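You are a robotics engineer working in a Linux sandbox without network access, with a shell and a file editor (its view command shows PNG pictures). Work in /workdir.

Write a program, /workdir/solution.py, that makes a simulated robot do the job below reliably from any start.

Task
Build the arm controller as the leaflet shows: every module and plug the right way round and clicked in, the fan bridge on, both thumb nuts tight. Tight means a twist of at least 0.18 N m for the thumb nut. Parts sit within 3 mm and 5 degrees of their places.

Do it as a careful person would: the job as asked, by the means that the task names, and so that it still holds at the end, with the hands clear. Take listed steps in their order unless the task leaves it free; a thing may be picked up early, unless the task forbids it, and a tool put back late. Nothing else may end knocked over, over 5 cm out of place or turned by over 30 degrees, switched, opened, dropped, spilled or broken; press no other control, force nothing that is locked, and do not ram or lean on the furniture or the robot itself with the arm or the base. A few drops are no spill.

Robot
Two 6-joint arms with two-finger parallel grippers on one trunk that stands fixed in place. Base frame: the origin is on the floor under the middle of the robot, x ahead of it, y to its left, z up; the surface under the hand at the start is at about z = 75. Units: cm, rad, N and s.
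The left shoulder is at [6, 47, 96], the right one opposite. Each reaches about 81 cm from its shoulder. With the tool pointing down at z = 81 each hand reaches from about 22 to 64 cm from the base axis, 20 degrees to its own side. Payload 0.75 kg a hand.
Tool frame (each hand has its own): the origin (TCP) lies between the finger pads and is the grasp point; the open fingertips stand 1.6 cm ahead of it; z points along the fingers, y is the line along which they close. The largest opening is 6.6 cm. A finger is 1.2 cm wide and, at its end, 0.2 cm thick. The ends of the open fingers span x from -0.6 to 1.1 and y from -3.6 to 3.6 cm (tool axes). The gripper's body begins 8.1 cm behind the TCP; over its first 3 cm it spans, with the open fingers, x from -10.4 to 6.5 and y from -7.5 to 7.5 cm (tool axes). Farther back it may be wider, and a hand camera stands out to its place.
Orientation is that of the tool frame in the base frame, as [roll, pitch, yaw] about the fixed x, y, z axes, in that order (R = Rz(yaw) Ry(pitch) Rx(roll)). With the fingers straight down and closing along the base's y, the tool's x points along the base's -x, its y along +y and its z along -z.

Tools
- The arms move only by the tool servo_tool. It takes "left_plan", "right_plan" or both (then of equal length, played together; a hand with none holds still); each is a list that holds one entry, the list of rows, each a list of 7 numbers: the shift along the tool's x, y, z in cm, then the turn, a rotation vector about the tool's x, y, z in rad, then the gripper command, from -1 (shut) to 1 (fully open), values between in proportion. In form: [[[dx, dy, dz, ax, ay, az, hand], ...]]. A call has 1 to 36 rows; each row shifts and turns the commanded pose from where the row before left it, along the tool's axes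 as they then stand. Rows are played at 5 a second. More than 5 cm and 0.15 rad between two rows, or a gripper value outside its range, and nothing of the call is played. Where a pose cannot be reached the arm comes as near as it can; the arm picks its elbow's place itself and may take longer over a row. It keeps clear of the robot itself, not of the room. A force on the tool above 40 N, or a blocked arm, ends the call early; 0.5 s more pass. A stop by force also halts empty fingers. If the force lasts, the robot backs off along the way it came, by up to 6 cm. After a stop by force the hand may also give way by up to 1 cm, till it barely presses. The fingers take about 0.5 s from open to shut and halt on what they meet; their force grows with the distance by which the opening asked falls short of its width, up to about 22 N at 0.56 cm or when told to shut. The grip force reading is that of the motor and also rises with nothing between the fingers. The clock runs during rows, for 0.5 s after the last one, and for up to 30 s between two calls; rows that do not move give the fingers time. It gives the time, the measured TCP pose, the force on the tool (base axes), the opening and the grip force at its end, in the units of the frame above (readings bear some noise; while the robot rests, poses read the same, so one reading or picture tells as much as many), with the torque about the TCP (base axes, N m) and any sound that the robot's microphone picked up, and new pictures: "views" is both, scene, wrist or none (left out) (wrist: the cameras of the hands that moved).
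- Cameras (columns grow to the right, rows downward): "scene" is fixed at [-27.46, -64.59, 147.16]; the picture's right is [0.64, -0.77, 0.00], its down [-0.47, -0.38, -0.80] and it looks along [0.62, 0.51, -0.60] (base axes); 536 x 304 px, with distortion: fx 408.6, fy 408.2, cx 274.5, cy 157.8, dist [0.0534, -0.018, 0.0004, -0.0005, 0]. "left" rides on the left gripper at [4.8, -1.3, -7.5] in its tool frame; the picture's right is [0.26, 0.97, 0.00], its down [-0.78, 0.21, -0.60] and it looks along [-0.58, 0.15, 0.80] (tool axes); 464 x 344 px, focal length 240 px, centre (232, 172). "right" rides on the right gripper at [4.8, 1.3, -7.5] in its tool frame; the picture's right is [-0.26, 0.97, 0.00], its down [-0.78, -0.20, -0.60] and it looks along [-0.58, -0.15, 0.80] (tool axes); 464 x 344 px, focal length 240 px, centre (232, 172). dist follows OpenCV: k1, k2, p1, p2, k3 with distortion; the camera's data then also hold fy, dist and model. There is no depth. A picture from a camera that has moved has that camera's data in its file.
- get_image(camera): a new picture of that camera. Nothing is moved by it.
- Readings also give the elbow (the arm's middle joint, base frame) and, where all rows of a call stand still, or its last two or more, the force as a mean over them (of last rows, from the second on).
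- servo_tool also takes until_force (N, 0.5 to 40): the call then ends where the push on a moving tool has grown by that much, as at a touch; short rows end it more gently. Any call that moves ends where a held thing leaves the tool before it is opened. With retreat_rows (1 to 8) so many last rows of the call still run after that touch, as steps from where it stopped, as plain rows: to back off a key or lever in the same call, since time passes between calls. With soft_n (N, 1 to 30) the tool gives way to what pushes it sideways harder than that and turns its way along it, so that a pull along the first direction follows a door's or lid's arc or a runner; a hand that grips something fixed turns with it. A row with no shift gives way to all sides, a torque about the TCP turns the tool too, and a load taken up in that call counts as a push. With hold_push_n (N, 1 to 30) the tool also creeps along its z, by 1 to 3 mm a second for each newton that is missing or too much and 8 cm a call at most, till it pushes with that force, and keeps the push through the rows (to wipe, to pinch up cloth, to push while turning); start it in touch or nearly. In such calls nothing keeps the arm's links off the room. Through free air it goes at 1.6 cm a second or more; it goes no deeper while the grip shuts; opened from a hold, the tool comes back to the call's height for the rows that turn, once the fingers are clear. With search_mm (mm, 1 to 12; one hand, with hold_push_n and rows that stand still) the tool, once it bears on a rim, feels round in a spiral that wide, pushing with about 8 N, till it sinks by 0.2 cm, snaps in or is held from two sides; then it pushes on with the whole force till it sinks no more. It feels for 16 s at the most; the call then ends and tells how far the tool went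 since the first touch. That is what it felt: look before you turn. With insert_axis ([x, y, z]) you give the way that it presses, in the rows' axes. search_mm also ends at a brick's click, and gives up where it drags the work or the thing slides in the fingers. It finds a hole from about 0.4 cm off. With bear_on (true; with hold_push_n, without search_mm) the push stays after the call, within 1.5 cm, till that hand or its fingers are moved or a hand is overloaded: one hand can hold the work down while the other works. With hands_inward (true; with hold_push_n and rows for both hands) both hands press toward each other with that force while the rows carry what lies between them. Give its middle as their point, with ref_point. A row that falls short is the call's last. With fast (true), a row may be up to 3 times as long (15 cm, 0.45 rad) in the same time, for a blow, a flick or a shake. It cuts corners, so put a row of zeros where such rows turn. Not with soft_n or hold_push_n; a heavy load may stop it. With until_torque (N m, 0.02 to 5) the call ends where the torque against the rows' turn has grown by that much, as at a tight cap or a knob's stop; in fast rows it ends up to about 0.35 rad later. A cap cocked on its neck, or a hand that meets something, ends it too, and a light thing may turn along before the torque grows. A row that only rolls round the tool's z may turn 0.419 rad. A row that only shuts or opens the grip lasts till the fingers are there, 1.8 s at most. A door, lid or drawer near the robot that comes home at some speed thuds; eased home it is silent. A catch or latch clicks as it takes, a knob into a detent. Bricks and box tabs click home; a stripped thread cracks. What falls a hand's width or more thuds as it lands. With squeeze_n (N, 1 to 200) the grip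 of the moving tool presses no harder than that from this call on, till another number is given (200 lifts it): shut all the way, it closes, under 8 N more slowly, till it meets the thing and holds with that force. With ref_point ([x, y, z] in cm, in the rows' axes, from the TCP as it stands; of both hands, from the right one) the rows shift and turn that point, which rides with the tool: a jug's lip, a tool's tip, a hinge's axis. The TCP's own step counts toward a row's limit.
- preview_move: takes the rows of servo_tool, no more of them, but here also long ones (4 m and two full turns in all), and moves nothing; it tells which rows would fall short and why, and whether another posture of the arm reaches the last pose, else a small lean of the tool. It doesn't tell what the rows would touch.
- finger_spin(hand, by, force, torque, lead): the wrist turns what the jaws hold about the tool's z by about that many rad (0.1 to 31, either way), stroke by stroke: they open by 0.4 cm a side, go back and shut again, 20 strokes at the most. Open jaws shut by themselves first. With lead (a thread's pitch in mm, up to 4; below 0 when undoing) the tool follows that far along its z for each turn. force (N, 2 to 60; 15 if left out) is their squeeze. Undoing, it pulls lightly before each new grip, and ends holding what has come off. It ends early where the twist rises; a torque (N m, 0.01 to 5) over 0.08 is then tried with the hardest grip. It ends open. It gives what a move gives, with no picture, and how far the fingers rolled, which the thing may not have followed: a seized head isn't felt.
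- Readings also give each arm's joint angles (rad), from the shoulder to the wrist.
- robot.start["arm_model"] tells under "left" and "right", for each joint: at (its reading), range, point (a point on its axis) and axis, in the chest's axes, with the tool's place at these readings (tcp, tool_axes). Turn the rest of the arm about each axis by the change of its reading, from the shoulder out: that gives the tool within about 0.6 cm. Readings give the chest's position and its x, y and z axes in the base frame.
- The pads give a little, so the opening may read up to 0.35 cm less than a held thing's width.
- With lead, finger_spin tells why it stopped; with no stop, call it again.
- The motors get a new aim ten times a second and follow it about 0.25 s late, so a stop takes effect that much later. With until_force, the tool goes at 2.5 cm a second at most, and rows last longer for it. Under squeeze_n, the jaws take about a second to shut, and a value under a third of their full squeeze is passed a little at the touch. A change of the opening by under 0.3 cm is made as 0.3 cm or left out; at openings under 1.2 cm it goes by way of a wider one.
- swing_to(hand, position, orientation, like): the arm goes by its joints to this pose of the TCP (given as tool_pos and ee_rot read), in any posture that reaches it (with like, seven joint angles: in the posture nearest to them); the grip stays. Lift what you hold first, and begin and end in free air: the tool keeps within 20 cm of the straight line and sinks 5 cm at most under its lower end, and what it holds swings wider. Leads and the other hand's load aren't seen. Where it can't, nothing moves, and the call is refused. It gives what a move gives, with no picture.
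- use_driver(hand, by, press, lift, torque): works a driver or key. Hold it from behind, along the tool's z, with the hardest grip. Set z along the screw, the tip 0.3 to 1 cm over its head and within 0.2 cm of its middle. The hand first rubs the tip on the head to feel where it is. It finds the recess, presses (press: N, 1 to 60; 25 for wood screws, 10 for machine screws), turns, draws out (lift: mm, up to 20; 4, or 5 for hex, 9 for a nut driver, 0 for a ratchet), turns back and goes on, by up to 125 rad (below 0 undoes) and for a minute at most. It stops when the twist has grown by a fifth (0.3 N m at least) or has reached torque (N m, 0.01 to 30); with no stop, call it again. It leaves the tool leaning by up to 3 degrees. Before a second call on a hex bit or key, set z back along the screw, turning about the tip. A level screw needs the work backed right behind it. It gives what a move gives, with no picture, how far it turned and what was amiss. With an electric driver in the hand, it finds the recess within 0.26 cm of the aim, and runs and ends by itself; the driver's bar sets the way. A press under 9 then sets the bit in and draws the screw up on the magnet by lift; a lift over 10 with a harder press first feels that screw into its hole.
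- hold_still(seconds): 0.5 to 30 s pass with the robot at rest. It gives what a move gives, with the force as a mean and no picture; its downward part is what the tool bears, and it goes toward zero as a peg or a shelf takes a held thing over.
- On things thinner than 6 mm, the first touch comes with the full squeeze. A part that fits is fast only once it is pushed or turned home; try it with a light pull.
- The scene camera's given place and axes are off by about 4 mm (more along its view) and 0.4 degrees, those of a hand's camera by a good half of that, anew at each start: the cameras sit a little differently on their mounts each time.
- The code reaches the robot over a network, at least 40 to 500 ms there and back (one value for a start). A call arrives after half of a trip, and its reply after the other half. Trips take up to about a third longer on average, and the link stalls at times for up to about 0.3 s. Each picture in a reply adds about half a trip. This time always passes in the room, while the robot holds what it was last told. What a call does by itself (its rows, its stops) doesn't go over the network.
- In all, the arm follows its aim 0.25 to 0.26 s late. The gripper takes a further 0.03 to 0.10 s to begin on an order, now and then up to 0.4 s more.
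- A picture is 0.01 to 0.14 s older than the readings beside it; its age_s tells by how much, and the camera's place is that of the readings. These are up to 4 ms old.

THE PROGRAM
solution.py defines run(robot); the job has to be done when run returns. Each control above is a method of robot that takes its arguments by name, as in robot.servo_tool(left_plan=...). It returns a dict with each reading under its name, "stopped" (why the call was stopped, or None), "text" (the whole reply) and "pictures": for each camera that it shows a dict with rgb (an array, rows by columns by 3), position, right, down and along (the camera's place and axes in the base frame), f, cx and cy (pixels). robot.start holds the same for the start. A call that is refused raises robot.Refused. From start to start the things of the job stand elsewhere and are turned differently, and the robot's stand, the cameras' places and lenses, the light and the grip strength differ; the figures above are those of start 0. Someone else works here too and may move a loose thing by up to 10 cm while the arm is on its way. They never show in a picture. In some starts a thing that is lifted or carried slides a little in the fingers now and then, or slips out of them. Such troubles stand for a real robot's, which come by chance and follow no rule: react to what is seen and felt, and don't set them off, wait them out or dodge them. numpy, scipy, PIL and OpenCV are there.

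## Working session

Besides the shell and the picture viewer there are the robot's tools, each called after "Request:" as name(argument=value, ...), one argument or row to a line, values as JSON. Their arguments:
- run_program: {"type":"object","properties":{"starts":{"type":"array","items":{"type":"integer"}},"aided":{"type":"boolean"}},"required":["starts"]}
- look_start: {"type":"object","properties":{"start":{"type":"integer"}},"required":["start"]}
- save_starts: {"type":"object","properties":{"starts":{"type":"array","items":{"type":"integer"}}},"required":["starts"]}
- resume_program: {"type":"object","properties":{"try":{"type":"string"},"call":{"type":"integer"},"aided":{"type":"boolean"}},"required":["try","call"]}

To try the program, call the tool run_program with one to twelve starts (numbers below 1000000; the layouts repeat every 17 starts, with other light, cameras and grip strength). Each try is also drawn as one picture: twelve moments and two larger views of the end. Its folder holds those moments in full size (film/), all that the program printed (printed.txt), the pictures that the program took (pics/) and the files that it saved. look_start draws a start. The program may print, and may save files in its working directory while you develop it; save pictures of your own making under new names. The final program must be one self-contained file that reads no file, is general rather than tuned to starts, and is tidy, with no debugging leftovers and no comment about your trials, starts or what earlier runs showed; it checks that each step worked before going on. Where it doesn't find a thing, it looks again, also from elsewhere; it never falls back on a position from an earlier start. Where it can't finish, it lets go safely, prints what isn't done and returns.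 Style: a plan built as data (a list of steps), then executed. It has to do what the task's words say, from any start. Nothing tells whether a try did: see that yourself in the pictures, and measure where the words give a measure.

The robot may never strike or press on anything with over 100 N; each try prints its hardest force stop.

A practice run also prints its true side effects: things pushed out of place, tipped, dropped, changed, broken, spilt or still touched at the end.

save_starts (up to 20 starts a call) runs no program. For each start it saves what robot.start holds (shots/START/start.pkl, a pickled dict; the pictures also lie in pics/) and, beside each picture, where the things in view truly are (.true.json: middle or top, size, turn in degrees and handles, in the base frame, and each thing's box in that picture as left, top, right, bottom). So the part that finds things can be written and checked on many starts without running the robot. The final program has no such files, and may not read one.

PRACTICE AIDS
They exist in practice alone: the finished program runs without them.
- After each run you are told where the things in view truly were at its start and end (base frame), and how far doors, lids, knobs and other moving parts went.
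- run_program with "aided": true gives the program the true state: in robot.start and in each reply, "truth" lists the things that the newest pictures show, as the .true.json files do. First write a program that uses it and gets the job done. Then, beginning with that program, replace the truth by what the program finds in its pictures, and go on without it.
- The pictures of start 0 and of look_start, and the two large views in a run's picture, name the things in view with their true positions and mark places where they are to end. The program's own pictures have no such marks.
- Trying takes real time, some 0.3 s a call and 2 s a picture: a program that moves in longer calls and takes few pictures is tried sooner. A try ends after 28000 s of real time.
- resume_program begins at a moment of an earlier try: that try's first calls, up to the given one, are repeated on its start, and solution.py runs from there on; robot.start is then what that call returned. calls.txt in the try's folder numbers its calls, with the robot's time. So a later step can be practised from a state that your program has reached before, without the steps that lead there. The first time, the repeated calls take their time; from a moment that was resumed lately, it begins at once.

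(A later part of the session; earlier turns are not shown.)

```bash
cd /workdir && cat src/i_steps.py src/j_plan.py
```

```text
# ---------------------------------------------------------------- handling a part

GRASP_DOUBTS = [spreads(0.06, 0.05, 0.04, 0.012, 0.01, 0.02),             # as it was taken,
                spreads(0.25, 0.05, 0.3, 0.012, 0.015, 0.02),             # slid in the fingers,
                spreads(0.3, 0.08, 0.3, 0.02, 0.2, 0.03)]                 # and swung round between them
NUT_DOUBT = spreads(0.04, 0.04, 0.2, 0.01, 0.01, 0.001)
SOCKET_DEPTH, NUT_START, NUT_HOME = 0.6, 5.57, 5.04
GRIP_PUSH, FINGERTIP_PUSH = 25.0, 36.0
ROLL_LIMIT = 2.7
AIMED_TWIST, TIGHT_TWIST = 0.29, 0.25             # N m as read, with the wrist's own friction of about 0.04


def offset(pose, other):
    """How far a pose lies from another sideways and upward, and by what angle."""
    way = to_vector(inverse(other) @ pose)
    return norm(way[:2]), way[2], norm(way[3:])


def check_way_round(bench, view, part):
    """Try an upright part's model turned the other ways round, and keep what fits best."""
    if part.kind.symmetry and part.upright:
        others = bench.bodies(view, [part])
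        poses = [part.pose @ turn(z=quarter * np.pi / 2) for quarter in range(4 // part.kind.symmetry)]
        part.put(max((judge(view, others, Body(part.shape, pose), LYING_DOUBT) for pose in poses), key=lambda seen: seen.score).pose)


def take_hold(bench, part, hold):
    """Shut the fingers on a part. Returns False if it turns out not to lie as was thought."""
    arm, planned = hold.arm, part.pose
    bench.calibrate(arm)
    bench.use(arm)
    gate = part.top - apply(part.pose @ hold.grip, FINGERTIP)[2]
    bench.travel(arm, shift(z=gate + 3.0) @ part.pose @ hold.grip, hold.width + PICK_PLAY)
    for height in (3.0, 0.6):
        arm.approach(shift(z=gate + height) @ part.pose @ hold.grip)
        view = bench.look(arm)
        bench.follow(view, part, 0.25)
        if height > 1:
            if part.known:
                check_way_round(bench, view, part)
            bench.take_stock(view)
        if not part.known or part.doubtful or (np.abs(offset(part.pose, planned)) > (1.5, 1.5, 0.4)).any():
            return False
    arm.clicked = False
    if arm.ease(part.pose @ hold.grip, [FINGERTIP], gate, 0.0, 0.12) > 0.3:
        part.doubtful = True
        raise Setback(f'the fingers do not get down beside the {part.name}')
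    astray = to_vector(inverse(part.pose @ hold.grip) @ arm.pose) * (1, 0, 1, 0, 1, 0)
    arm.jaws(0.0)
    if not -0.7 < arm.width - hold.width < 1.0:
        part.doubtful = True
        arm.jaws(hold.width + PICK_PLAY)
        raise Setback(f'the fingers missed the {part.name}')
    part.put(arm.pose @ inverse(hold.grip @ from_vector(astray)), arm)
    arm.load, part.grasped = part, part.local
    return True


def look_in_hand(bench, arm):
    """Learn where the hand is and how its load sits in it. Returns whether the board was seen."""
    view, part = bench.look(arm), arm.load
    body, tip = Body(part.shape, arm.pose @ part.grasped), arm.pose @ shift(*FINGERTIP)
    fits = [locate(view, bench.bodies(view, [part]), [body], tip, doubt) for doubt in GRASP_DOUBTS]
    choice = np.argmax([fit.agreement - 0.1 * i for i, fit in enumerate(fits)])
    part.put(fits[choice].motion @ body.pose, arm)
    if choice:
        part.grasped = part.local
    return view.shows_board


def let_go(arm, leave=True):
    """Open the jaws and, to leave the part, lift the fingers clear of it."""
    part, arm.load = arm.load, None
    arm.relax()
    if part.carrier is arm:
        part.put(part.pose)
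    start = arm.pose
    arm.jaws(arm.width + RELEASE_PLAY)
    if leave:
        arm.withdraw(start, part.top - apply(start, FINGERTIP)[2] + 0.3)


def lay_down(bench, arm, spot):
    part = arm.load
    bench.travel(arm, shift(z=CLEARANCE) @ spot @ inverse(part.local))
    look_in_hand(bench, arm)
    arm.clicked = False
    arm.ease(spot @ inverse(part.local), [apply(part.local, part.shape.middle)], 0.3, 0.5, 0.2)
    let_go(arm)
    if slant(spot) < 0.1 and slant(part.pose) < 0.1:
        part.put(shift(*part.pose[:2, 3], apply(spot, part.shape.points)[:, 2].min()) @ turn(z=heading(part.pose)))
    else:
        part.doubtful = True


def fetch(bench, name, seats):
    """Get a part of this name into a hand that can bring it to one of the seats. Returns that hand and that seat."""
    for _ in range(10):
        bench.survey()
        routes = [Planner(bench, part).best_route(seats) for part in bench.parts if part.name == name and part.lying]
        route = min(routes, key=lambda route: route.strain, default=None)
        if route is None or not np.isfinite(route.strain):
            raise Setback(f'no {name} is to be found within reach')
        if take_hold(bench, route.part, route.hold):
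            arm = route.hold.arm
            arm.withdraw(arm.pose, 0.6)
            if route.spot is None:
                return arm, route.seat
            lay_down(bench, arm, route.spot)
    raise Setback(f'no grip brings the {name} to its place')


def enter(bench, arm, seat, gate, marks):
    """Lower the load onto its seat; marks are its points that must be centred before they pass the height gate."""
    part = arm.load

    def goal(height=0.0):
        return shift(z=height) @ bench.board.pose @ seat @ inverse(part.local)

    bench.travel(arm, goal(gate + 1.5))
    for miss in (0, 0, 0.15, -0.15):
        for height in (1.5, 0.6):
            arm.approach(goal(gate + height))
            if not look_in_hand(bench, arm):
                bench.board.doubtful = True
                raise Setback('the board is not where it was')
            if arm.angles_at(goal()) is None:
                raise Setback(f'the {part.name} has shifted too far in the fingers')
        arm.clicked = False
        height = arm.ease(goal() @ shift(x=miss), apply(part.local, marks), gate, 0.3, guided=True)
        bench.calibration.board_was_touched()
        if height < gate - 0.2 or arm.clicked:
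            return
        arm.relax()
        arm.withdraw(arm.pose, 0.3)
    raise Setback(f'the {part.name} does not go in')


def inspect(bench, arm, part, seat, doubt):
    """Look at a part on the board and fix it there. Returns its offset from the seat."""
    view = bench.look(arm)
    seen = judge(view, bench.bodies(view, [part]), Body(part.shape, bench.board.pose @ seat), doubt)
    if seen.score < STILL_THERE:
        part.lose()
        raise Setback(f'the {part.name} is not to be seen in its place')
    part.put(seen.pose, bench.calibration)
    return offset(part.local, seat)


def push_on_top(bench, arm, part):
    """Press a part that stands in its socket with the shut fingertips."""
    grip = inverse(part.pose) @ arm.pose
    point = (*part.kind.grips[0][0][:2], part.shape.high[2])
    goal = part.pose @ frame(point, grip[:3, :3]) @ shift(*-FINGERTIP)
    arm.rise(goal[2, 3] + 2.0 - arm.pose[2, 3])
    arm.jaws(0.0)
    arm.approach(shift(z=2.0) @ goal)
    bench.look(arm)
    arm.approach(shift(z=0.6) @ goal)
    arm.clicked = False
    arm.ease(goal, [FINGERTIP], 0.0, 0.6, 0.1)
    arm.press(FINGERTIP_PUSH)
    arm.relax()
    arm.withdraw(arm.pose, 0.4)
    bench.calibration.board_was_touched()
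    return arm.clicked


def mend_latches(bench, arm):
    """For each latch that was heard to let go, press the nearest parts till one of them clicks again."""
    for _ in range(3):
        if arm.pops:
            place = arm.pops.pop()
            near = [part for part in bench.fitted() if gap(place[None], part) < 4]
            any(push_on_top(bench, arm, part) for part in sorted(near, key=lambda part: gap(place[None], part)))


# ---------------------------------------------------------------- the steps

def look_over_kit(bench):
    bench.survey()


def plug_in(bench, name, socket):
    x, y, size_x, size_y = SOCKETS[socket]
    arm, seat = fetch(bench, name, [shift(x, y, PCB_TOP)])
    part = arm.load
    enter(bench, arm, seat, SOCKET_DEPTH, [(0, -size_y / 2, 0), (0, size_y / 2, 0)])
    arm.press(GRIP_PUSH)
    let_go(arm)
    arm.rise(2.0)
    doubt = spreads(0.05, 0.05, 0.3, 0.03, 0.03, 0.03)
    aside, up, angle = inspect(bench, arm, part, seat, doubt)
    clicked = arm.clicked
    if not clicked or up > 0.25:
        clicked |= push_on_top(bench, arm, part)
        arm.rise(2.0)
        aside, up, angle = inspect(bench, arm, part, seat, doubt)
    mend_latches(bench, arm)
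    if not clicked or aside > 0.25 or up > 0.25 or angle > 0.09:
        part.put(part.pose @ turn(z=np.pi * (part.kind.symmetry == 2)))
        raise Setback(f'the {name} has not clicked home')


def lay_on_studs(bench, name):
    studs = np.array(list(STUDS.values()))
    arm, seat = fetch(bench, name, [shift(*studs.mean(0), POST_TOP)])
    part = arm.load
    enter(bench, arm, seat, STUD_TOP - POST_TOP, np.c_[studs - studs.mean(0), (0, 0)])
    let_go(arm)
    arm.rise(3.0)
    aside, up, angle = inspect(bench, arm, part, seat, spreads(0.15, 0.15, 0.4, 0.03, 0.03, 0.02))
    if aside > 0.25 or up > 0.3 or angle > 0.05:
        part.put(part.pose)
        raise Setback(f'the {name} does not lie flat on its posts')


def hold_nut_on_stud(bench, name, stud):
    """Take hold of the nut that is on a stud already, or else set one on it. Returns the hand."""
    seats = [shift(*stud, NUT_START) @ turn(z=yaw) for yaw in np.arange(8) * np.pi / 4]
    for _ in range(3):
        for nut in bench.fitted():
            if nut.name == name and offset(nut.local, seats[0])[0] < 1:
                bench.survey()
                planner = Planner(bench, nut)
                hold = min(planner.holds, key=lambda hold: planner.seat_strain(hold, nut.local))
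                if take_hold(bench, nut, hold):
                    return hold.arm
    arm, seat = fetch(bench, name, seats)
    nut = arm.load
    enter(bench, arm, seat, STUD_TOP - NUT_START, [(0, 0, 0)])
    arm.clicked = False
    arm.press(10.0)
    if offset(inverse(bench.board.pose) @ nut.pose, seat)[1] < NUT_HOME - NUT_START + 0.1:
        nut.doubtful = True
        arm.relax()
        arm.withdraw(arm.pose, 1.0)
        raise Setback(f'the {name} drops down the stud, and so is the wrong way up')
    return arm


def take_nut_anew(bench, arm, stud):
    """Let go, roll the hand back and take the nut on the tool's axis. Returns that axis' place in the hand."""
    nut = arm.load
    let_go(arm, leave=False)
    arm.unroll(-ROLL_LIMIT)
    bench.calibration.board_was_touched()
    inspect(bench, arm, nut, shift(*stud, np.clip(nut.local[2, 3], NUT_HOME, NUT_START)), NUT_DOUBT)
    goal = nut.pose @ shift(*nut.kind.grips[0][0]) @ turn(z=heading(inverse(nut.pose) @ arm.pose @ POINTING_DOWN))
    arm.centre(goal @ POINTING_DOWN @ shift(z=-FINGERTIP[2]), (0, 0, FINGERTIP[2]))
    arm.load = nut
    arm.jaws(0.0)
    return (inverse(arm.pose) @ nut.pose)[:3, 3]


def screw_on(bench, name, stud):
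    arm = hold_nut_on_stud(bench, name, STUDS[stud])
    nut = arm.load
    axis = nut.local[:3, 3]
    nut.put(bench.board.pose @ shift(*STUDS[stud], NUT_START), bench.calibration)
    for stroke in range(14):
        if stroke < 2 or nut.local[2, 3] > NUT_START - 0.1:
            arm.clicked = False
            arm.press(10.0)
        stopped = arm.roll(ROLL_LIMIT - arm.angles[5], axis, until_torque=0.14)
        axis = take_nut_anew(bench, arm, STUDS[stud])
        if stopped and nut.local[2, 3] < NUT_HOME + 0.25 and arm.wring(axis, AIMED_TWIST) >= TIGHT_TWIST:
            let_go(arm)
            arm.rise(2.0)
            inspect(bench, arm, nut, shift(*STUDS[stud], NUT_HOME), NUT_DOUBT)
            return
    raise Setback(f'the {name} does not come tight')


# ---------------------------------------------------------------- the job

PLAN = [
    ('looking over the kit', look_over_kit),
    ('the processor', plug_in, 'processor', 'processor'),
    ('the regulator', plug_in, 'regulator', 'regulator'),
    ('the relay', plug_in, 'relay', 'relay'),
    ('the BASE driver', plug_in, 'red driver', 'BASE'),
    ('the LIFT driver', plug_in, 'yellow driver', 'LIFT'),
    ('the GRIP driver', plug_in, 'white driver', 'GRIP'),
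    ('the inner terminal plug', plug_in, 'terminal plug', 'inner terminal'),
    ('the outer terminal plug', plug_in, 'terminal plug', 'outer terminal'),
    ('the fan bridge', lay_on_studs, 'fan bridge'),
    ('the first thumb nut', screw_on, 'thumb nut', 'first stud'),
    ('the second thumb nut', screw_on, 'thumb nut', 'second stud'),
]
ATTEMPTS = 6


def free_hands(bench):
    """Lay down or let go what a hand still holds, and lift the hand clear."""
    for arm in bench.arms:
        part = arm.load
        if part and arm.width < 0.4:
            arm.load = None
            if part.carrier is arm:
                part.lose()
        elif part and part.carrier is arm:
            arm.relax()
            route = Planner(bench, part).put_aside(Hold(arm, inverse(part.local), arm.width))
            if route.spot is None:
                raise Setback(f'there is no room to lay the {part.name} down')
            lay_down(bench, arm, route.spot)
        elif part:
            let_go(arm)
        if not arm.parked:
            arm.relax()
            arm.rise(TRANSIT_HEIGHT - arm.pose[2, 3])


def draw_back(bench):
    for arm in bench.arms:
        bench.park(arm)


def carry_out(bench, action, arguments):
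    for attempt in range(ATTEMPTS):
        try:
            if attempt or any(arm.load for arm in bench.arms):
                free_hands(bench)
            action(bench, *arguments)
            return True
        except Setback as setback:
            print(f'setback: {setback}')
    return False


def run(robot):
    bench = Bench(robot)
    to_do = list(PLAN)
    while to_do and carry_out(bench, to_do[0][1], to_do[0][2:]):
        to_do.pop(0)
    if not carry_out(bench, draw_back, ()):
        to_do.append(('drawing the hands back',))
    print('not done: ' + ', '.join(step[0] for step in to_do) if to_do else 'the controller is built')
```

```bash
cd /workdir && cat src/h_grasp.py hooks.py build.py lg.sh ed.py
```

```text
# ---------------------------------------------------------------- choosing a hand, a grip and a place

Hold = namedtuple('Hold', 'arm grip width')       # grip is the tool's pose in the part's axes
Route = namedtuple('Route', 'strain part hold seat spot')
TILTS = (0.0, 0.12, -0.12, 0.24, -0.24, 0.36, -0.36, 0.47, -0.47)
STEEPEST = (-0.85, 0.58)                          # tilts at which the gripper's body still clears the floor
PICK_PLAY, RELEASE_PLAY = 1.5, 1.2                # how much wider than the part the jaws open
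BOARD_MARKS = lattice((-5, -8, PCB_TOP), (5, 8, PCB_TOP), 2.0)
FERRY_STRAIN, OFF_TRAY_STRAIN = 6.0, 5.0


def upright_grips(part):
    tip = FINGERTIP if part.kind.symmetry else FINGERTIP * (0, 0, 1)
    return [(shift(*point) @ turn(z=np.radians(angle + flip)) @ POINTING_DOWN @ turn(y=tilt) @ shift(*-tip), width)
            for point, angle, width in part.kind.grips for flip in (0, 180) for tilt in TILTS]


def tumbled_grips(part):
    """Grips through the waist of a part that lies on its side or its head, across each of its level axes."""
    pose, size = part.pose, part.shape.high - part.shape.low
    waist, lowest = apply(pose, part.shape.waist), apply(pose, part.shape.points)[:, 2].min()
    axes = (pose if part.kind.symmetry else pose @ turn(z=np.arctan2(-pose[2, 0], pose[2, 1])))[:3, :3].T
    for across, width in zip([*axes, *-axes], [*size, *size]):
        if abs(across[2]) < 0.45 and width < FULL_OPENING - 1:
            sideways = unit(np.cross(across, (0, 0, -1)))
            for tilt in (STEEPEST[1], 0.3, 0.0, -0.3):
                tool = frame(waist, np.c_[sideways, across, np.cross(sideways, across)]) @ turn(y=tilt)
                depth = min(0.35, (waist[2] - lowest - 0.5) / -tool[2, 2])
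                yield inverse(pose) @ tool @ shift(z=depth) @ shift(*-FINGERTIP), width


def uprightness(pose):
    """Which way up a part comes to rest from this pose: 1 on its feet, 0 on a side, -1 on its head."""
    return np.sign(pose[2, 2]) * (np.argmax(np.abs(pose[2, :3])) == 2)


def best_posture(part, hold):
    """The pose, within the hand's tilts, in which to set a part down so that it comes to rest as upright as can be."""
    def badness(pose):
        up = pose[2, :3] if part.kind.symmetry else np.array([norm(pose[2, :2]), pose[2, 2]])
        too_tall = np.ptp(apply(pose, part.shape.points)[:, 2]) > 4.2
        return 1.8 * np.arccos(min(np.abs(up).max(), 1.0)) - uprightness(pose) + 3 * too_tall

    poses = [POINTING_DOWN @ turn(y=tilt) @ inverse(hold.grip) for tilt in np.linspace(*STEEPEST, 72)]
    return part.shape.resting(min(poses, key=badness))


class Planner:
    """Weighs the ways to handle one part among the other things as they now lie."""

    def __init__(self, bench, part):
        self.bench, self.part = bench, part
        self.relief, self.others = bench.relief(0.8, [part]), bench.things([part])
        self.holds = [Hold(arm, grip, width) for arm in bench.arms
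                      for grip, width in (upright_grips if part.upright else tumbled_grips)(part)]

    def strain(self, hold, pose, play):
        """How awkward it is to hold the part at this pose: by stretch, tilt, crowding and reaching past the tray's ends."""
        tool = pose @ hold.grip
        q, palm = hold.arm.angles_at(tool), apply(tool, PALM_POINTS)
        if q is None or self.relief.headroom(palm) < 0.3:
            return np.inf
        fingers = apply(tool, open_fingers(hold.width + play))
        low = fingers[fingers[:, 2] < FLOOR + 8]
        room = min([gap(low, thing) for thing in self.others if norm((thing.middle - tool[:3, 3])[:2]) < thing.shape.radius + 8]
                   + [np.linalg.norm(np.maximum(fingers[:, ::2] - PLATFORM, 0), axis=1).min()])
        excesses = [(1.0 - q[2]) / 0.3, slant(tool @ POINTING_DOWN) / 0.3, (0.5 - room) / 0.1, self.bench.overhang(palm) - 0.5]
        return float((np.maximum(excesses, 0) ** 2).sum())

    def seat_strain(self, hold, seat):
        """Strain at a seat on the board, where the camera should see the board and a nut needs room to roll."""
        board, is_nut = self.bench.board.pose, not self.part.kind.symmetry
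        tool = board @ seat @ hold.grip
        roll = joint_angles(hold.arm.name, tool)[5]
        if is_nut and (slant(tool @ POINTING_DOWN) > 0.05 or roll > 0.5):
            return np.inf
        x, y, z = apply(inverse(tool @ hold.arm.mount) @ board, BOARD_MARKS).T
        in_sight = ((np.abs(x) < 0.9 * z) & (y > -0.7 * z) & (y < -0.2 * z)).sum()
        return self.strain(hold, board @ seat, RELEASE_PLAY) + 4 * np.exp(-in_sight / 5) + 0.2 * (roll + np.pi) * is_nut

    def free_spots(self, postures, spacing):
        """Pairs of a detour and a pose where the part may be laid down, on the tray or just in front of it."""
        bench, shape = self.bench, self.part.shape
        places = apply(bench.tray.pose, lattice((-15, -21, 0), (15, 21, 0), spacing))
        in_front = (PLATFORM[0] + 8 < places[:, 0]) & (places[:, 0] < bench.tray.pose[0, 3])
        for posture in postures:
            ground = self.relief.under(places[:, None] + apply(posture, lattice(shape.low - 0.3, shape.high + 0.3, 1.0)))
            on_tray, on_table = (np.abs(ground - height).max(1) < 0.05 for height in (FLOOR, TABLE))
            for place, free, inside in zip(places, on_tray | (on_table & in_front), on_tray):
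                if free:
                    spot = shift(*place[:2], FLOOR if inside else TABLE) @ posture
                    yield OFF_TRAY_STRAIN * (not inside) + 0.05 * norm(to_vector(inverse(self.part.pose) @ spot) * (1, 1, 1, 5, 5, 5)), spot

    def any_way_round(self, posture):
        return self.free_spots([turn(z=yaw) @ posture for yaw in np.arange(8) * np.pi / 4], 3.0)

    def put_aside(self, hold):
        """The best route by which this hold lays the part down, as upright as can be."""
        posture = best_posture(self.part, hold)
        height = apply(posture, self.part.shape.middle)[2]
        routes = [Route(detour + 2 * height + self.strain(hold, spot, RELEASE_PLAY), self.part, hold, None, spot)
                  for detour, spot in self.any_way_round(posture)]
        return min(routes, key=lambda route: route.strain, default=Route(np.inf, self.part, hold, None, None))

    def onward(self, hold, seats):
        """What this hold can do: bring an upright part to a seat, or turn a tumbled one toward its feet."""
        if self.part.upright:
            return min((Route(self.seat_strain(hold, seat), self.part, hold, seat, None) for seat in seats),
                       key=lambda route: route.strain)
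        if uprightness(best_posture(self.part, hold)) > uprightness(self.part.pose):
            return self.put_aside(hold)
        return Route(np.inf, self.part, hold, None, None)

    def cheapest(self, strains, spot, play, limit):
        """The hold, if any, whose strain so far and at this spot add up to the least under limit; and that sum."""
        choice = None
        for i in np.argsort(strains):
            if strains[i] >= limit:
                break
            total = strains[i] + self.strain(self.holds[i], spot, play)
            if total < limit:
                limit, choice = total, self.holds[i]
        return limit, choice

    def best_route(self, seats):
        """The best way onward: at once, or first to a spot where the part is taken anew."""
        part = self.part
        picks = np.array([self.strain(hold, part.pose, PICK_PLAY) + hold.arm.parked for hold in self.holds])
        routes = [self.onward(hold, seats) for hold in self.holds]
        ends = np.array([route.strain for route in routes])
        if not np.isfinite(picks).any() or not np.isfinite(ends).any():
            return Route(np.inf, part, None, None, None)
        best = routes[np.argmin(picks + ends)]._replace(strain=(picks + ends).min())
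        if best.strain > picks.min() + ends.min() + FERRY_STRAIN:
            spots = (self.free_spots([turn(z=heading(self.bench.board.pose))], 1.5) if part.upright
                     else self.any_way_round(part.shape.resting(part.pose)))
            for detour, spot in spots:
                rest, second = self.cheapest(ends + detour + FERRY_STRAIN, spot, PICK_PLAY, best.strain - picks.min())
                total, first = self.cheapest(picks + rest, spot, RELEASE_PLAY, best.strain if second else 0)
                if first:
                    best = Route(total, part, first, None, spot)
        return best


# ================================================================ development hooks
import pickle as _pk, time as _tm, sys as _sys
np.set_printoptions(precision=2, suppress=True, linewidth=200)
_LOG = open('log.txt', 'w', buffering=1); _V = []; _S = dict(bench=None, calls=0, t=0)
def _p(*a): print(*a, file=_LOG)
def _vec(T): v = to_vector(T); return np.r_[v[:3] * 10, np.degrees(v[3:])].round(1)
def _wrap(owner, name, after=None, before=None):
    f = owner[name] if isinstance(owner, dict) else getattr(owner, name)
    def g(*a, **k):
        s = None
        try: s = before(*a, **k) if before else None
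        except SystemError: raise
        except Exception as e: _p('HOOK', name, repr(e))
        r = f(*a, **k)
        try: after and after(r, s, *a, **k)
        except SystemError: raise
        except Exception as e: _p('HOOK', name, repr(e))
        return r
    owner.__setitem__(name, g) if isinstance(owner, dict) else setattr(owner, name, g)
def _looked(v, s, b, arm):
    _V.append(dict(f=v.focal, c=v.centre, pose=v.pose, tool=arm.pose, w=arm.width, arm=arm.name, board=b.calibration.pose,
                   things=[(t.name, t.pose if t.known else None) for t in [b.tray, b.board] + b.parts]))
    _S['view'] = v
def _refresh(*a, **k):
    b = _S['bench']
    if _V: _V[-1]['things'] = [(t.name, t.pose if t.known else None) for t in [b.tray, b.board] + b.parts]
def _noted(r, s, arm, reply):
    _S['t'] = reply.get('time_s', 0); _S['calls'] += 1
    if _S['t'] > _S.get('cap', 2600): raise SystemError('dev time cap')
    x = [l for l in reply['text'].split('\n') if not l.startswith(('left_', 'right_', 'chest', 'time')) and l.strip() and 'joints allow' not in l]
    if x and reply is not arm.robot.start: _p('      !', _S['calls'], x, 'F', arm.force, 'T', arm.twist)
_G = globals()
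_wrap(Bench, '__init__', lambda r, s, b, robot: _S.update(bench=b))
_wrap(Bench, 'look', _looked)
_wrap(Bench, 'fit_board', lambda r, s, b, v: _p('  look %d %s board %.2f' % (len(_V), v.arm.name, r.agreement), _vec(inverse(v.arm.pose) @ r.motion @ v.arm.pose), 'sd', (np.sqrt(np.diag(r.doubt)) * [10, 10, 10, 57, 57, 57]).round(1)[:3]))
_wrap(_G, 'judge', lambda r, s, *a, **k: _S.update(score=r.score, share=r.share))
_wrap(Bench, 'follow', lambda r, s, b, v, part, *a: (a or not part.known) and (_p('    follow', part.name, '%.2f %.2f' % (_S.get('score', 0), _S.get('share', 0)), _vec(inverse(s) @ part.pose) if part.known else 'LOST'), _refresh()), lambda b, v, part, *a: part.pose)
_wrap(Bench, 'take_stock', lambda r, s, b, v, *a: ([_p('    found', p.name, _vec(inverse(b.board.pose) @ p.pose)) for p in s if p.known], r and _p('    hunches', [(k.name, round(x.score, 2), apply(x.pose, k.shape.middle).round(1).tolist()) for x, k in r]), _refresh()), lambda b, v, *a: [p for p in b.parts if not p.known])
_wrap(_G, 'check_way_round', lambda r, s, b, v, part: abs(heading(inverse(s) @ part.pose)) > .3 and _p('    TURNED', part.name, _vec(inverse(s) @ part.pose)), lambda b, v, part: part.pose)
_wrap(_G, 'take_hold', lambda r, s, b, part, h: _p('  holds w %.2f' % h.arm.width, _vec(h.grip @ part.local)) if r else _p('  LIES OTHERWISE'),
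      lambda b, part, h: _p('pick', part.name, h.arm.name, 'across', h.grip[:3, 1].round(1), 'tilt %.2f' % -np.arcsin((part.pose @ h.grip)[2, 0] * -1), 'at', part.pose[:3, 3], 'call', _S['calls']) or _S.update(grip=h.grip))
_wrap(Planner, 'best_route', lambda r, s, pl, seats: _p('  route', pl.part.name, '%.1f' % r.strain, r.hold and r.hold.arm.name, '' if r.spot is None else 'spot %s up %s' % (r.spot[:2, 3], r.spot[2, :3]), '%.1fs' % (_tm.process_time() - s)), lambda *a: _tm.process_time())
_wrap(_G, 'look_in_hand', lambda r, s, b, arm: (_p('    in hand', _vec(_S['grip'] @ arm.load.local), '|', *_S.pop('fits')), _refresh()))
_wrap(_G, 'inspect', lambda r, s, b, arm, part, seat, d: (_p('    inspect', part.name, '%.2f %.2f' % (_S['score'], _S['share']), _vec(inverse(seat) @ part.local)), _refresh()))
_wrap(Arm, 'note', _noted)
_wrap(_G, 'settle', lambda r, s, sc, kind, place: _p('    settle', kind.name, len(sc), '%.2f' % r.score, r.pose is not None and (apply(r.pose, kind.shape.middle), r.pose[2, :3])))
_wrap(Bench, 'examine', _refresh)
_wrap(_G, 'locate', lambda r, s, v, o, m, origin, d, *a: any(d is x for x in GRASP_DOUBTS) and _S.setdefault('fits', []).append('%.2f %s' % (r.agreement, _vec(inverse(origin) @ r.motion @ origin)[[0, 2, 4]])))
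_wrap(Arm, 'wring', lambda r, s, *a: _p('    wring %.3f' % r))
_wrap(Bench, 'travel', lambda r, s, b, arm, *a: arm.load and _p('    carried %d rows, top %.1f' % (_S['rows'], _S['top']), 'off', ((arm.pose - a[0])[:3, 3] * 10).round(0)))
_wrap(Arm, 'move', None, lambda arm, *g, **k: _S.update(rows=len(g), top=max(p[2, 3] for p in g) - FLOOR))
_wrap(Arm, 'ease', lambda r, s, arm, goal, pts, *a, **k: _p('    ease %d steps, left %.2f' % (_S['calls'] - s, r), ((apply(arm.pose, pts) - apply(goal, pts)).mean(0)[:2] * 10).round(1), 'F', arm.force), lambda *a, **k: _S['calls'])
_wrap(Arm, 'withdraw', lambda r, s, arm, start, h: _p('    withdraw %d steps' % (_S['calls'] - s), 'worst %.1f' % _S['worst']), lambda arm, start, h: _S.update(worst=0, line=apply(start, FINGERTIP)) or _S['calls'])
_wrap(Arm, 'nudge', lambda r, s, arm, *a, **k: 'line' in _S and _S.update(worst=max(_S['worst'], 10 * norm((apply(arm.pose, FINGERTIP) - _S['line'])[:2]))))
_wrap(Arm, 'press', lambda r, s, arm, l: _p('    press %d steps' % (_S['calls'] - s[0]), 'click' if arm.clicked else 'NO CLICK', 'F', arm.force, 'moved', ((arm.pose - s[1])[:3, 3] * 10).round(1)), lambda arm, l: (_S['calls'], arm.pose))
_wrap(Arm, 'roll', lambda r, s, arm, angle, *a, **k: _p('    roll %.2f -> %.2f T %.3f' % (s[0], arm.angles[5], arm.twist), 'F', arm.force, 'w', arm.width, 'moved', ((arm.pose - s[1])[:3, 3] * 10).round(1)), lambda arm, *a, **k: (arm.angles[5], arm.pose))
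_wrap(_G, 'carry_out', None, lambda b, action, args: _p('==', action.__name__, args, 't %.0f' % _S['t']))
_print, _run = print, run
def print(*a, **k):
    _print(*a, **k)
    if not k: _print('##', *a, file=_LOG)
def run(robot):
    try: _G.get('experiment', lambda robot: False)(robot) or _run(robot)
    except SystemError as e: print(e)
    except Exception as e:
        import traceback; _p(traceback.format_exc()); print('CRASH', repr(e)[:200])
    finally: _pk.dump(_V, open('log.pkl', 'wb')); _print('cpu %.0f' % _tm.process_time(), 'looks', len(_V))
import glob,sys
text=''.join(open(f).read() for f in sorted(glob.glob('/workdir/src/*.py')))
if 'final' not in sys.argv: text+=open('/workdir/hooks.py').read()
for extra in sys.argv[1:]:
    if extra.endswith('.py'): text+=open(extra).read()
compile(text,'solution.py','exec'); open('/workdir/solution.py','w').write(text)
#!/bin/bash
# lg.sh run  : compact log
sed -E 's/"(left|right) joints allow[^"]*",? ?//' runs/$1*/log.txt | grep -v '! [0-9]* \[\] ' | sed -E 's/ +/ /g; s/\[ /[/g' | cut -c1-${2:-200}
def sub(f,a,b):
    f=f if f.startswith('/') else '/workdir/src/'+f
    s=open(f).read(); assert s.count(a)==1,(f,s.count(a),a); open(f,'w').write(s.replace(a,b))
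```

```bash
cd /workdir && cat src/a_geom.py src/b_shape.py src/c_models.py src/e_kin.py
```

```text
from collections import namedtuple

import cv2
import numpy as np
from scipy import sparse
from scipy.linalg import block_diag
from scipy.spatial.transform import Rotation


# ---------------------------------------------------------------- poses (4 x 4, cm)

def frame(position=(0, 0, 0), axes=None):
    pose = np.eye(4)
    pose[:3, 3] = position
    if axes is not None:
        pose[:3, :3] = axes
    return pose


def turn(x=0.0, y=0.0, z=0.0):
    """Pose of a pure turn, given as a rotation vector."""
    return frame(axes=Rotation.from_rotvec([x, y, z]).as_matrix())


def shift(x=0.0, y=0.0, z=0.0):
    return frame((x, y, z))


def inverse(pose):
    return frame(-pose[:3, :3].T @ pose[:3, 3], pose[:3, :3].T)


def apply(pose, points):
    return np.asarray(points, float) @ pose[:3, :3].T + pose[:3, 3]


def to_vector(pose):
    return np.r_[pose[:3, 3], Rotation.from_matrix(pose[:3, :3]).as_rotvec()]


def from_vector(vector):
    return frame(vector[:3], Rotation.from_rotvec(vector[3:]).as_matrix())


def heading(pose):
    return float(np.arctan2(pose[1, 0] - pose[0, 1], pose[0, 0] + pose[1, 1]))


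def slant(pose):
    """The angle between a pose's z and the plumb line."""
    return float(np.arccos(np.clip(pose[2, 2], -1, 1)))


def levelled(pose):
    """The upright pose at the same place whose x lies under the most level of this pose's axes."""
    x, y = pose[:2, np.argmin(np.abs(pose[2, :3]))]
    return shift(*pose[:3, 3]) @ turn(z=np.arctan2(y, x))


def lattice(low, high, spacing):
    """Points that fill a box, its corners among them."""
    lines = [np.linspace(a, b, int(np.ceil((b - a) / spacing)) + 1) for a, b in zip(low, high)]
    return np.stack(np.meshgrid(*lines), -1).reshape(-1, len(lines))


def wrap(angle):
    return (angle + np.pi) % (2 * np.pi) - np.pi


def norm(vector):
    return float(np.linalg.norm(vector))


def unit(vector):
    return np.asarray(vector, float) / norm(vector)


def spreads(*values):
    return np.diag(np.square(values))


# ---------------------------------------------------------------- solids

def prism(colour, ring, z0, z1):
    ring = np.asarray(ring, float)
    return colour, np.c_[ring, np.full(len(ring), z0)], np.c_[ring, np.full(len(ring), z1)]


def box(colour, x, y, size_x, size_y, z0, z1, bevel=0.0):
    a, b = size_x / 2, size_y / 2
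    half = [(a, b - bevel), (a - bevel, b), (bevel - a, b), (-a, b - bevel)] if bevel else [(a, b), (-a, b)]
    return prism(colour, np.r_[half, -np.array(half)] + (x, y), z0, z1)


def cylinder(colour, x, y, radius, z0, z1, sides=16, phase=0.0):
    angles = phase + np.arange(sides) * 2 * np.pi / sides
    return prism(colour, np.c_[x + radius * np.cos(angles), y + radius * np.sin(angles)], z0, z1)


def walls(colour, x, y, size_x, size_y, thickness, z0, z1):
    """Four walls round an opening of the given size."""
    t = thickness
    return ([box(colour, x + s * (size_x + t) / 2, y, t, size_y + 2 * t, z0, z1) for s in (-1, 1)]
            + [box(colour, x, y + s * (size_y + t) / 2, size_x, t, z0, z1) for s in (-1, 1)])


class Shape:
    """Convex solids. Faces with one colour and one facing share a shade; colour None is not compared.

    Sheen is the colour that a polished thing takes on where it faces sideways.
    """

    def __init__(self, solids, sheen=None):
        points, self.faces, normals, self.shade_of, shades = [], [], [], [], {}
        for colour, low, high in solids:
            n, first = len(low), len(points)
            points += [*low, *high]
            rings = [n + np.arange(n), np.arange(n)[::-1]]
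            if norm(high - low) > 0.05:
                rings += [np.array([i, (i + 1) % n, n + (i + 1) % n, n + i]) for i in range(n)]
            for ring in rings:
                corners = np.array([points[first + i] for i in ring])
                normal = np.cross(corners, np.roll(corners, -1, 0)).sum(0)
                normal /= norm(normal)
                level = abs(normal[2]) > 0.7
                facing = 'level' if level else round(np.arctan2(normal[1], normal[0]) * 4 / np.pi + 0.01) % 8
                self.faces.append(first + ring)
                normals.append(normal)
                self.shade_of.append(shades.setdefault((colour, facing), len(shades)) if colour else -1)
        self.points, self.normals = np.array(points), np.array(normals)
        self.boxes = np.array([(np.vstack(rings).min(0), np.vstack(rings).max(0)) for _, *rings in solids])
        self.low, self.high = self.points.min(0), self.points.max(0)
        self.middle, self.radius = (self.low + self.high) / 2, norm(self.high - self.low) / 2
        self.anchors = np.array([ring[0] for ring in self.faces])
        self.colours = np.array([colour for colour, _ in shades]).reshape(-1, 3)
        self.side_colours = np.minimum(self.colours, sheen) if sheen else 0.7 * self.colours
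        self.facings = self.normals[[self.shade_of.index(i) for i in range(len(shades))]]
        self.waist = max(self.boxes, key=lambda box: np.prod((box[1] - box[0])[:2])).mean(0)

    def shades(self, pose):
        """The usual shades under light from above."""
        return self.side_colours + (self.colours - self.side_colours) * np.abs(self.facings @ pose[2, :3])[:, None]

    def resting(self, pose):
        """This pose shifted so that the middle is over the origin and the lowest point at its height."""
        return shift(*-apply(pose, self.middle)[:2], -apply(pose, self.points)[:, 2].min()) @ pose


# ---------------------------------------------------------------- the kit
# Each thing's origin is the middle of its underside; its axes are the board's once it is in place:
# x from the drivers toward the processor, y toward the BASE socket.

BLACK, DARK, STEEL = (22, 22, 25), (48, 48, 52), (175, 175, 178)
TRAY_BLUE, BOARD_GREEN = (90, 145, 178), (42, 100, 68)
PCB_TOP, SOCKET_TOP, POST_TOP, STUD_TOP = 1.72, 2.14, 4.66, 6.0
PCB_SIZE, TRAY_SIZE = np.array([11.04, 17.36]), np.array([20.9, 49.9])
TABLE, TRAY_FLOOR = 75.0, 0.4

SOCKETS = {                                       # middle and size of the opening
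    'processor': (2.625, 3.62, 2.14, 4.97),
    'regulator': (2.63, -2.21, 1.96, 3.15),
    'relay': (3.64, -6.61, 1.35, 1.72),
    'BASE': (-2.50, 5.435, 1.94, 1.555),
    'LIFT': (-2.50, 1.715, 1.94, 1.555),
    'GRIP': (-2.50, -2.00, 1.94, 1.555),
    'inner terminal': (-0.80, -5.62, 1.14, 2.05),
    'outer terminal': (-4.30, -6.21, 1.14, 2.05),
}
STUDS = {'first stud': (0.83, 7.835), 'second stud': (0.83, -7.835)}


def board_shape():
    solids = [box((85, 85, 95), 0, 0, 12, 18.4, 0.2, 1.12, 0.15), box(BOARD_GREEN, 0, 0, *PCB_SIZE, PCB_TOP - 0.16, PCB_TOP)]
    solids += [cylinder(STEEL, x, y, 0.24, PCB_TOP, PCB_TOP + 0.005, 12) for x in (-5.09, 5.09) for y in (-8.12, 8.12)]
    for socket in SOCKETS.values():
        solids += walls(DARK, *socket, 0.135, PCB_TOP, SOCKET_TOP)
    for i, (x, y) in enumerate(STUDS.values()):
        solids += [cylinder((45, 70 + i, 20), x, y, 0.57, PCB_TOP, POST_TOP, 6, np.pi / 6),
                   cylinder((150, 125 + i, 35), x, y, 0.57, POST_TOP, POST_TOP + 0.005, 6, np.pi / 6),
                   cylinder((150, 150 + i, 150), x, y, 0.27, POST_TOP, STUD_TOP, 12)]
    lettering = [(4.8, 3.75, 7.3), (-4.45, 5.6, 2.3), (-4.45, 1.8, 2.3), (-4.45, -1.95, 2.3)]
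    return Shape(solids + [box(None, x, y, 0.6, length, PCB_TOP, PCB_TOP + 0.003) for x, y, length in lettering])


def tray_shape():
    inner = TRAY_SIZE - 0.64
    return Shape([box(TRAY_BLUE, 0, 0, *inner, TRAY_FLOOR - 0.01, TRAY_FLOOR), box((165, 162, 165), 0, 0, 70, 100, -0.01, 0)]
                 + walls((80, 135, 170), 0, 0, *inner, 0.32, 0, 0.98))


def processor_shape():
    return Shape([box(DARK, 0, 0, 1.9, 4.7, 0, 0.8), box((90, 45, 125), 0, 0, 2.42, 5.19, 0.8, 0.94),
                  box(STEEL, 0, -0.19, 1.98, 2.38, 0.94, 1.88), box((176, 176, 178), 0, -2.085, 0.86, 0.73, 0.94, 1.28),
                  box(DARK, 0.3, 1.8, 0.76, 0.76, 0.94, 1.13), box((180, 175, 170), -0.7, 1.9, 0.35, 0.49, 0.94, 1.2)])


def regulator_shape():
    return Shape([box(DARK, 0, 0, 1.7, 2.9, 0, 0.8), box((35, 55, 130), 0, 0, 2.23, 3.4, 0.8, 0.92),
                  box((65, 65, 70), 0, 0.7, 1.29, 1.31, 0.92, 1.82, 0.12)]
                 + [cylinder(STEEL, x, -0.895, 0.4, 0.92, 1.9) for x in (-0.495, 0.495)])


def relay_shape():
    return Shape([box(DARK, 0, 0, 1.08, 1.45, 0, 0.75), box((225, 135, 40), 0, 0, 1.57, 1.965, 0.75, 2.35)])


def driver_shape(colour):
    fin, bed = tuple(0.95 * np.array(colour)), tuple(0.5 * np.array(colour))
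    return Shape([box(DARK, 0, 0, 1.65, 1.35, 0, 0.8), box(colour, 0, 0, 2.2, 1.81, 0.8, 0.94),
                  box(bed, 0.305, 0, 1.385, 1.38, 0.94, 1.23), box(DARK, -0.73, 0.4, 0.29, 0.375, 0.94, 1.13),
                  cylinder(STEEL, -0.75, -0.4, 0.21, 0.94, 1.15, 12)]
                 + [box(fin, 0.305, 0.313 * i, 1.385, 0.128, 1.23, 2.2) for i in range(-2, 3)])


def plug_shape():
    poles = (-0.75, -0.25, 0.25, 0.75)
    return Shape([box((35, 120, 65), 0, 0, 0.9, 1.75, 0, 0.76), box((60, 165, 95), 0, 0, 1.36, 2.16, 0.76, 2.2)]
                 + [cylinder(STEEL, 0.21, y, 0.185, 2.2, 2.205, 12) for y in poles]
                 + [box(BLACK, -0.68, y, 0.02, 0.295, 1.09, 1.51) for y in poles])


def bridge_shape():
    return Shape([box((30, 135, 215), 0, 0, 4.4, 18.0, 0, 0.36), box(DARK, 0, 0, 3.97, 3.94, 0.36, 1.56, 0.2),
                  cylinder((30, 30, 36), 0, 0, 1.865, 1.56, 1.562, 24), cylinder((70, 70, 76), 0, 0, 0.71, 1.56, 1.564)]
                 + [cylinder((35, 75, 110), 0, y, 0.37, 0.36, 0.365) for y in (-7.84, 7.84)])


def nut_shape():
    top = [((175, 138, 45), 1.305), ((145, 105, 22), 1.245), ((175, 138, 46), 0.385), (BLACK, 0.335)]
    underside = [((110, 80, 20), 0.75), ((165, 130, 40), 0.69), (BLACK, 0.335)]
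    return Shape([cylinder((165, 130, 45), 0, 0, 1.305, 0.42, 1.35, 32), cylinder((160, 125, 30), 0, 0, 0.75, 0.01, 0.42)]
                 + [cylinder(colour, 0, 0, radius, 1.35, 1.353 + 0.003 * i, 32) for i, (colour, radius) in enumerate(top)]
                 + [cylinder(colour, 0, 0, radius, 0.006 - 0.003 * i, 0.01) for i, (colour, radius) in enumerate(underside)],
                 sheen=(65, 90, 55))


# A grip is the fingertips' place on the part, the heading of the line across the jaws and the part's width there.
# Symmetry tells how often a part looks the same in a full turn; 0 is round.
Kind = namedtuple('Kind', 'name count symmetry shape grips')
DRIVER_GRIPS = [((0.3, 0, 1.2), 0, 1.4)]
KIT = [
    Kind('processor', 1, 1, processor_shape(), [((0, -0.19, 1.15), 90, 2.0)]),
    Kind('regulator', 1, 1, regulator_shape(), [((0, 0.55, 1.15), 90, 1.4)]),
    Kind('relay', 1, 2, relay_shape(), [((0, 0, 1.2), 0, 2.0), ((0, 0, 1.2), 90, 1.6)]),
    Kind('red driver', 1, 1, driver_shape((160, 35, 35)), DRIVER_GRIPS),
    Kind('yellow driver', 1, 1, driver_shape((185, 150, 35)), DRIVER_GRIPS),
    Kind('white driver', 1, 1, driver_shape((175, 175, 180)), DRIVER_GRIPS),
    Kind('terminal plug', 2, 1, plug_shape(), [((0, 0, 1.2), 0, 2.2), ((0, 0, 1.2), 90, 1.4)]),
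    Kind('fan bridge', 1, 2, bridge_shape(), [((0, 0, 0.7), 0, 4.0), ((0, 0, 0.7), 90, 4.0)]),
    Kind('thumb nut', 2, 0, nut_shape(), [((0, 0, 0.45), angle, 2.6) for angle in (0, 45, 90, 135)]),
]


def postures(kind):
    """For each face that a part can lie on, the upright one first, its poses at enough headings."""
    faces = [turn(), turn(x=np.pi), turn(y=np.pi / 2), turn(x=np.pi / 2), turn(y=-np.pi / 2), turn(x=-np.pi / 2)]
    steps = 4 * int(np.ceil(1.75 * kind.shape.radius))
    for i, face in enumerate(faces[:(3, 6, 4)[kind.symmetry]]):
        count = steps if i > 1 else steps // kind.symmetry if kind.symmetry else 1
        if np.ptp(apply(face, kind.shape.points)[:, 2]) < 4:
            yield [kind.shape.resting(turn(z=2 * np.pi * step / steps) @ face) for step in range(count)]


def finger_shape(side):
    """A finger and its carrier in the tool's axes, with the jaws shut."""
    def section(z, x0, x1, y0, y1):
        return np.array([(x1, y1, z), (x0, y1, z), (x0, y0, z), (x1, y0, z)])

    carrier = np.array([(1.9, -3.8), (2.45, -4.2), (2.75, -4.8), (2.7, -5.4), (2.2, -6.0), (2.1, -8.1), (-1.5, -8.1), (-1.5, -3.8)])
    solids = [(section(-6.0, -2.8, 2.32, 0.7, 3.55), section(1.5, -0.13, 0.82, 0, 0.3)),
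              (np.insert(carrier, 1, 3.6, 1), np.insert(carrier, 1, 0.6, 1))]
    return Shape([(None, (a * [1, side, 1])[::side], (b * [1, side, 1])[::side]) for a, b in solids])


BARE_FLOOR = Shape([box(TRAY_BLUE, 0, 0, 100, 100, -0.01, 0)])
FINGERS = {side: finger_shape(side) for side in (-1, 1)}
FINGERTIP = np.array([0.35, 0.0, 1.5])
PALM_POINTS = np.vstack([lattice((-10.4, -7.5, -7.8), (6.5, 7.5, -7.8), 1.5), cylinder(None, 0, 0, 4.5, -20, -20, 8)[1]])
FINGER_EDGES = np.array([[(0.58, 0, 1.496), (0.06, 0, 1.506)],
                         [(-0.258, 0.035, 1.148), (-1.576, 0.392, -2.549)],
                         [(0.865, 0.407, 1.253), (1.362, 1.468, -1.2)]])


def finger_points(finger):
    shank = np.linspace(finger.points[4:8], finger.points[:4], 20)
    return np.vstack([*shank, *(shank + np.roll(shank, 1, 1)) / 2, finger.points[8:]])


FINGER_POINTS = {side: finger_points(finger) for side, finger in FINGERS.items()}


def open_fingers(opening):
    """Points on the outside of both fingers, in the tool's axes."""
    return np.vstack([points + (0, side * opening / 2, 0) for side, points in FINGER_POINTS.items()])


# ---------------------------------------------------------------- arm geometry

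SHOULDER = {'left': np.array([6.0, 47.0, 96.0]), 'right': np.array([6.0, -47.0, 96.0])}
UPPER_ARM, FOREARM, HAND, ELBOW_SET = np.hypot(30.0, 6.0), 30.0, 19.97, np.arctan2(6.0, 30.0)
LOWEST_ANGLES = np.array([-2.9, -1.7, 0.5, -1.5, 0.3, -2.9])
HIGHEST_ANGLES = np.array([2.9, 1.19, 2.8, 1.5, 2.1, 2.9])
PARKING_ANGLES = {'left': (-0.35, 0.1, 1.3, 0, 1.6, 0), 'right': (0.35, 0.1, 1.3, 0, 1.6, 0)}
JOINT_STIFFNESS = np.array([43.0, 265.0, 227.0, 10.0, 37.0, 10.0])         # N m per rad
POINTING_DOWN = turn(y=np.pi)


def about_y(angle):
    c, s = np.cos(angle), np.sin(angle)
    return np.array([[c, 0, s], [0, 1, 0], [-s, 0, c]])


def about_z(angle):
    c, s = np.cos(angle), np.sin(angle)
    return np.array([[c, -s, 0], [s, c, 0], [0, 0, 1]])


def tool_pose(hand, q):
    upper, fore = q[1] + ELBOW_SET, q[1] + q[2]
    wrist = [UPPER_ARM * np.sin(upper) + FOREARM * np.sin(fore), 0, UPPER_ARM * np.cos(upper) + FOREARM * np.cos(fore)]
    axes = about_z(q[0]) @ about_y(fore) @ about_z(q[3]) @ about_y(q[4]) @ about_z(q[5])
    return frame(SHOULDER[hand] + about_z(q[0]) @ wrist + HAND * axes[:, 2], axes)


def joint_angles(hand, pose):
    """The six angles for a tool pose; beyond its reach, the arm is stretched toward it."""
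    x, y, z = pose[:3, 3] - HAND * pose[:3, 2] - SHOULDER[hand]
    cosine = (x * x + y * y + z * z - UPPER_ARM ** 2 - FOREARM ** 2) / (2 * UPPER_ARM * FOREARM)
    bend, waist = np.arccos(np.clip(cosine, -1, 1)), np.arctan2(y, x)
    upper = np.arctan2(np.hypot(x, y), z) - np.arctan2(FOREARM * np.sin(bend), UPPER_ARM + FOREARM * np.cos(bend))
    m = (about_z(waist) @ about_y(upper + bend)).T @ pose[:3, :3]
    return np.array([waist, upper - ELBOW_SET, bend + ELBOW_SET, np.arctan2(m[1, 2], m[0, 2]),
                     np.arccos(np.clip(m[2, 2], -1, 1)), np.arctan2(m[2, 1], -m[2, 0])])


def path(hand, start, goal, stride, straight=True):
    """Poses from start to goal, close enough for rows of servo_tool; the tool turns as the joints lead it."""
    q0, q1 = joint_angles(hand, start), joint_angles(hand, goal)
    count = 1
    while True:
        poses = [tool_pose(hand, q) for q in np.linspace(q0, q1, count + 1)]
        if straight:
            poses = [frame(point, pose[:3, :3]) for point, pose in zip(np.linspace(start[:3, 3], goal[:3, 3], count + 1), poses)]
        rows = rows_along(poses)
        excess = max(np.linalg.norm(rows[:, :3], axis=1).max() / stride, np.linalg.norm(rows[:, 3:], axis=1).max() / 0.14)
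        if excess <= 1:
            return poses
        count = int(count * excess) + 1


def rows_along(poses):
    return np.array([to_vector(inverse(a) @ b) for a, b in zip(poses, poses[1:])])
```

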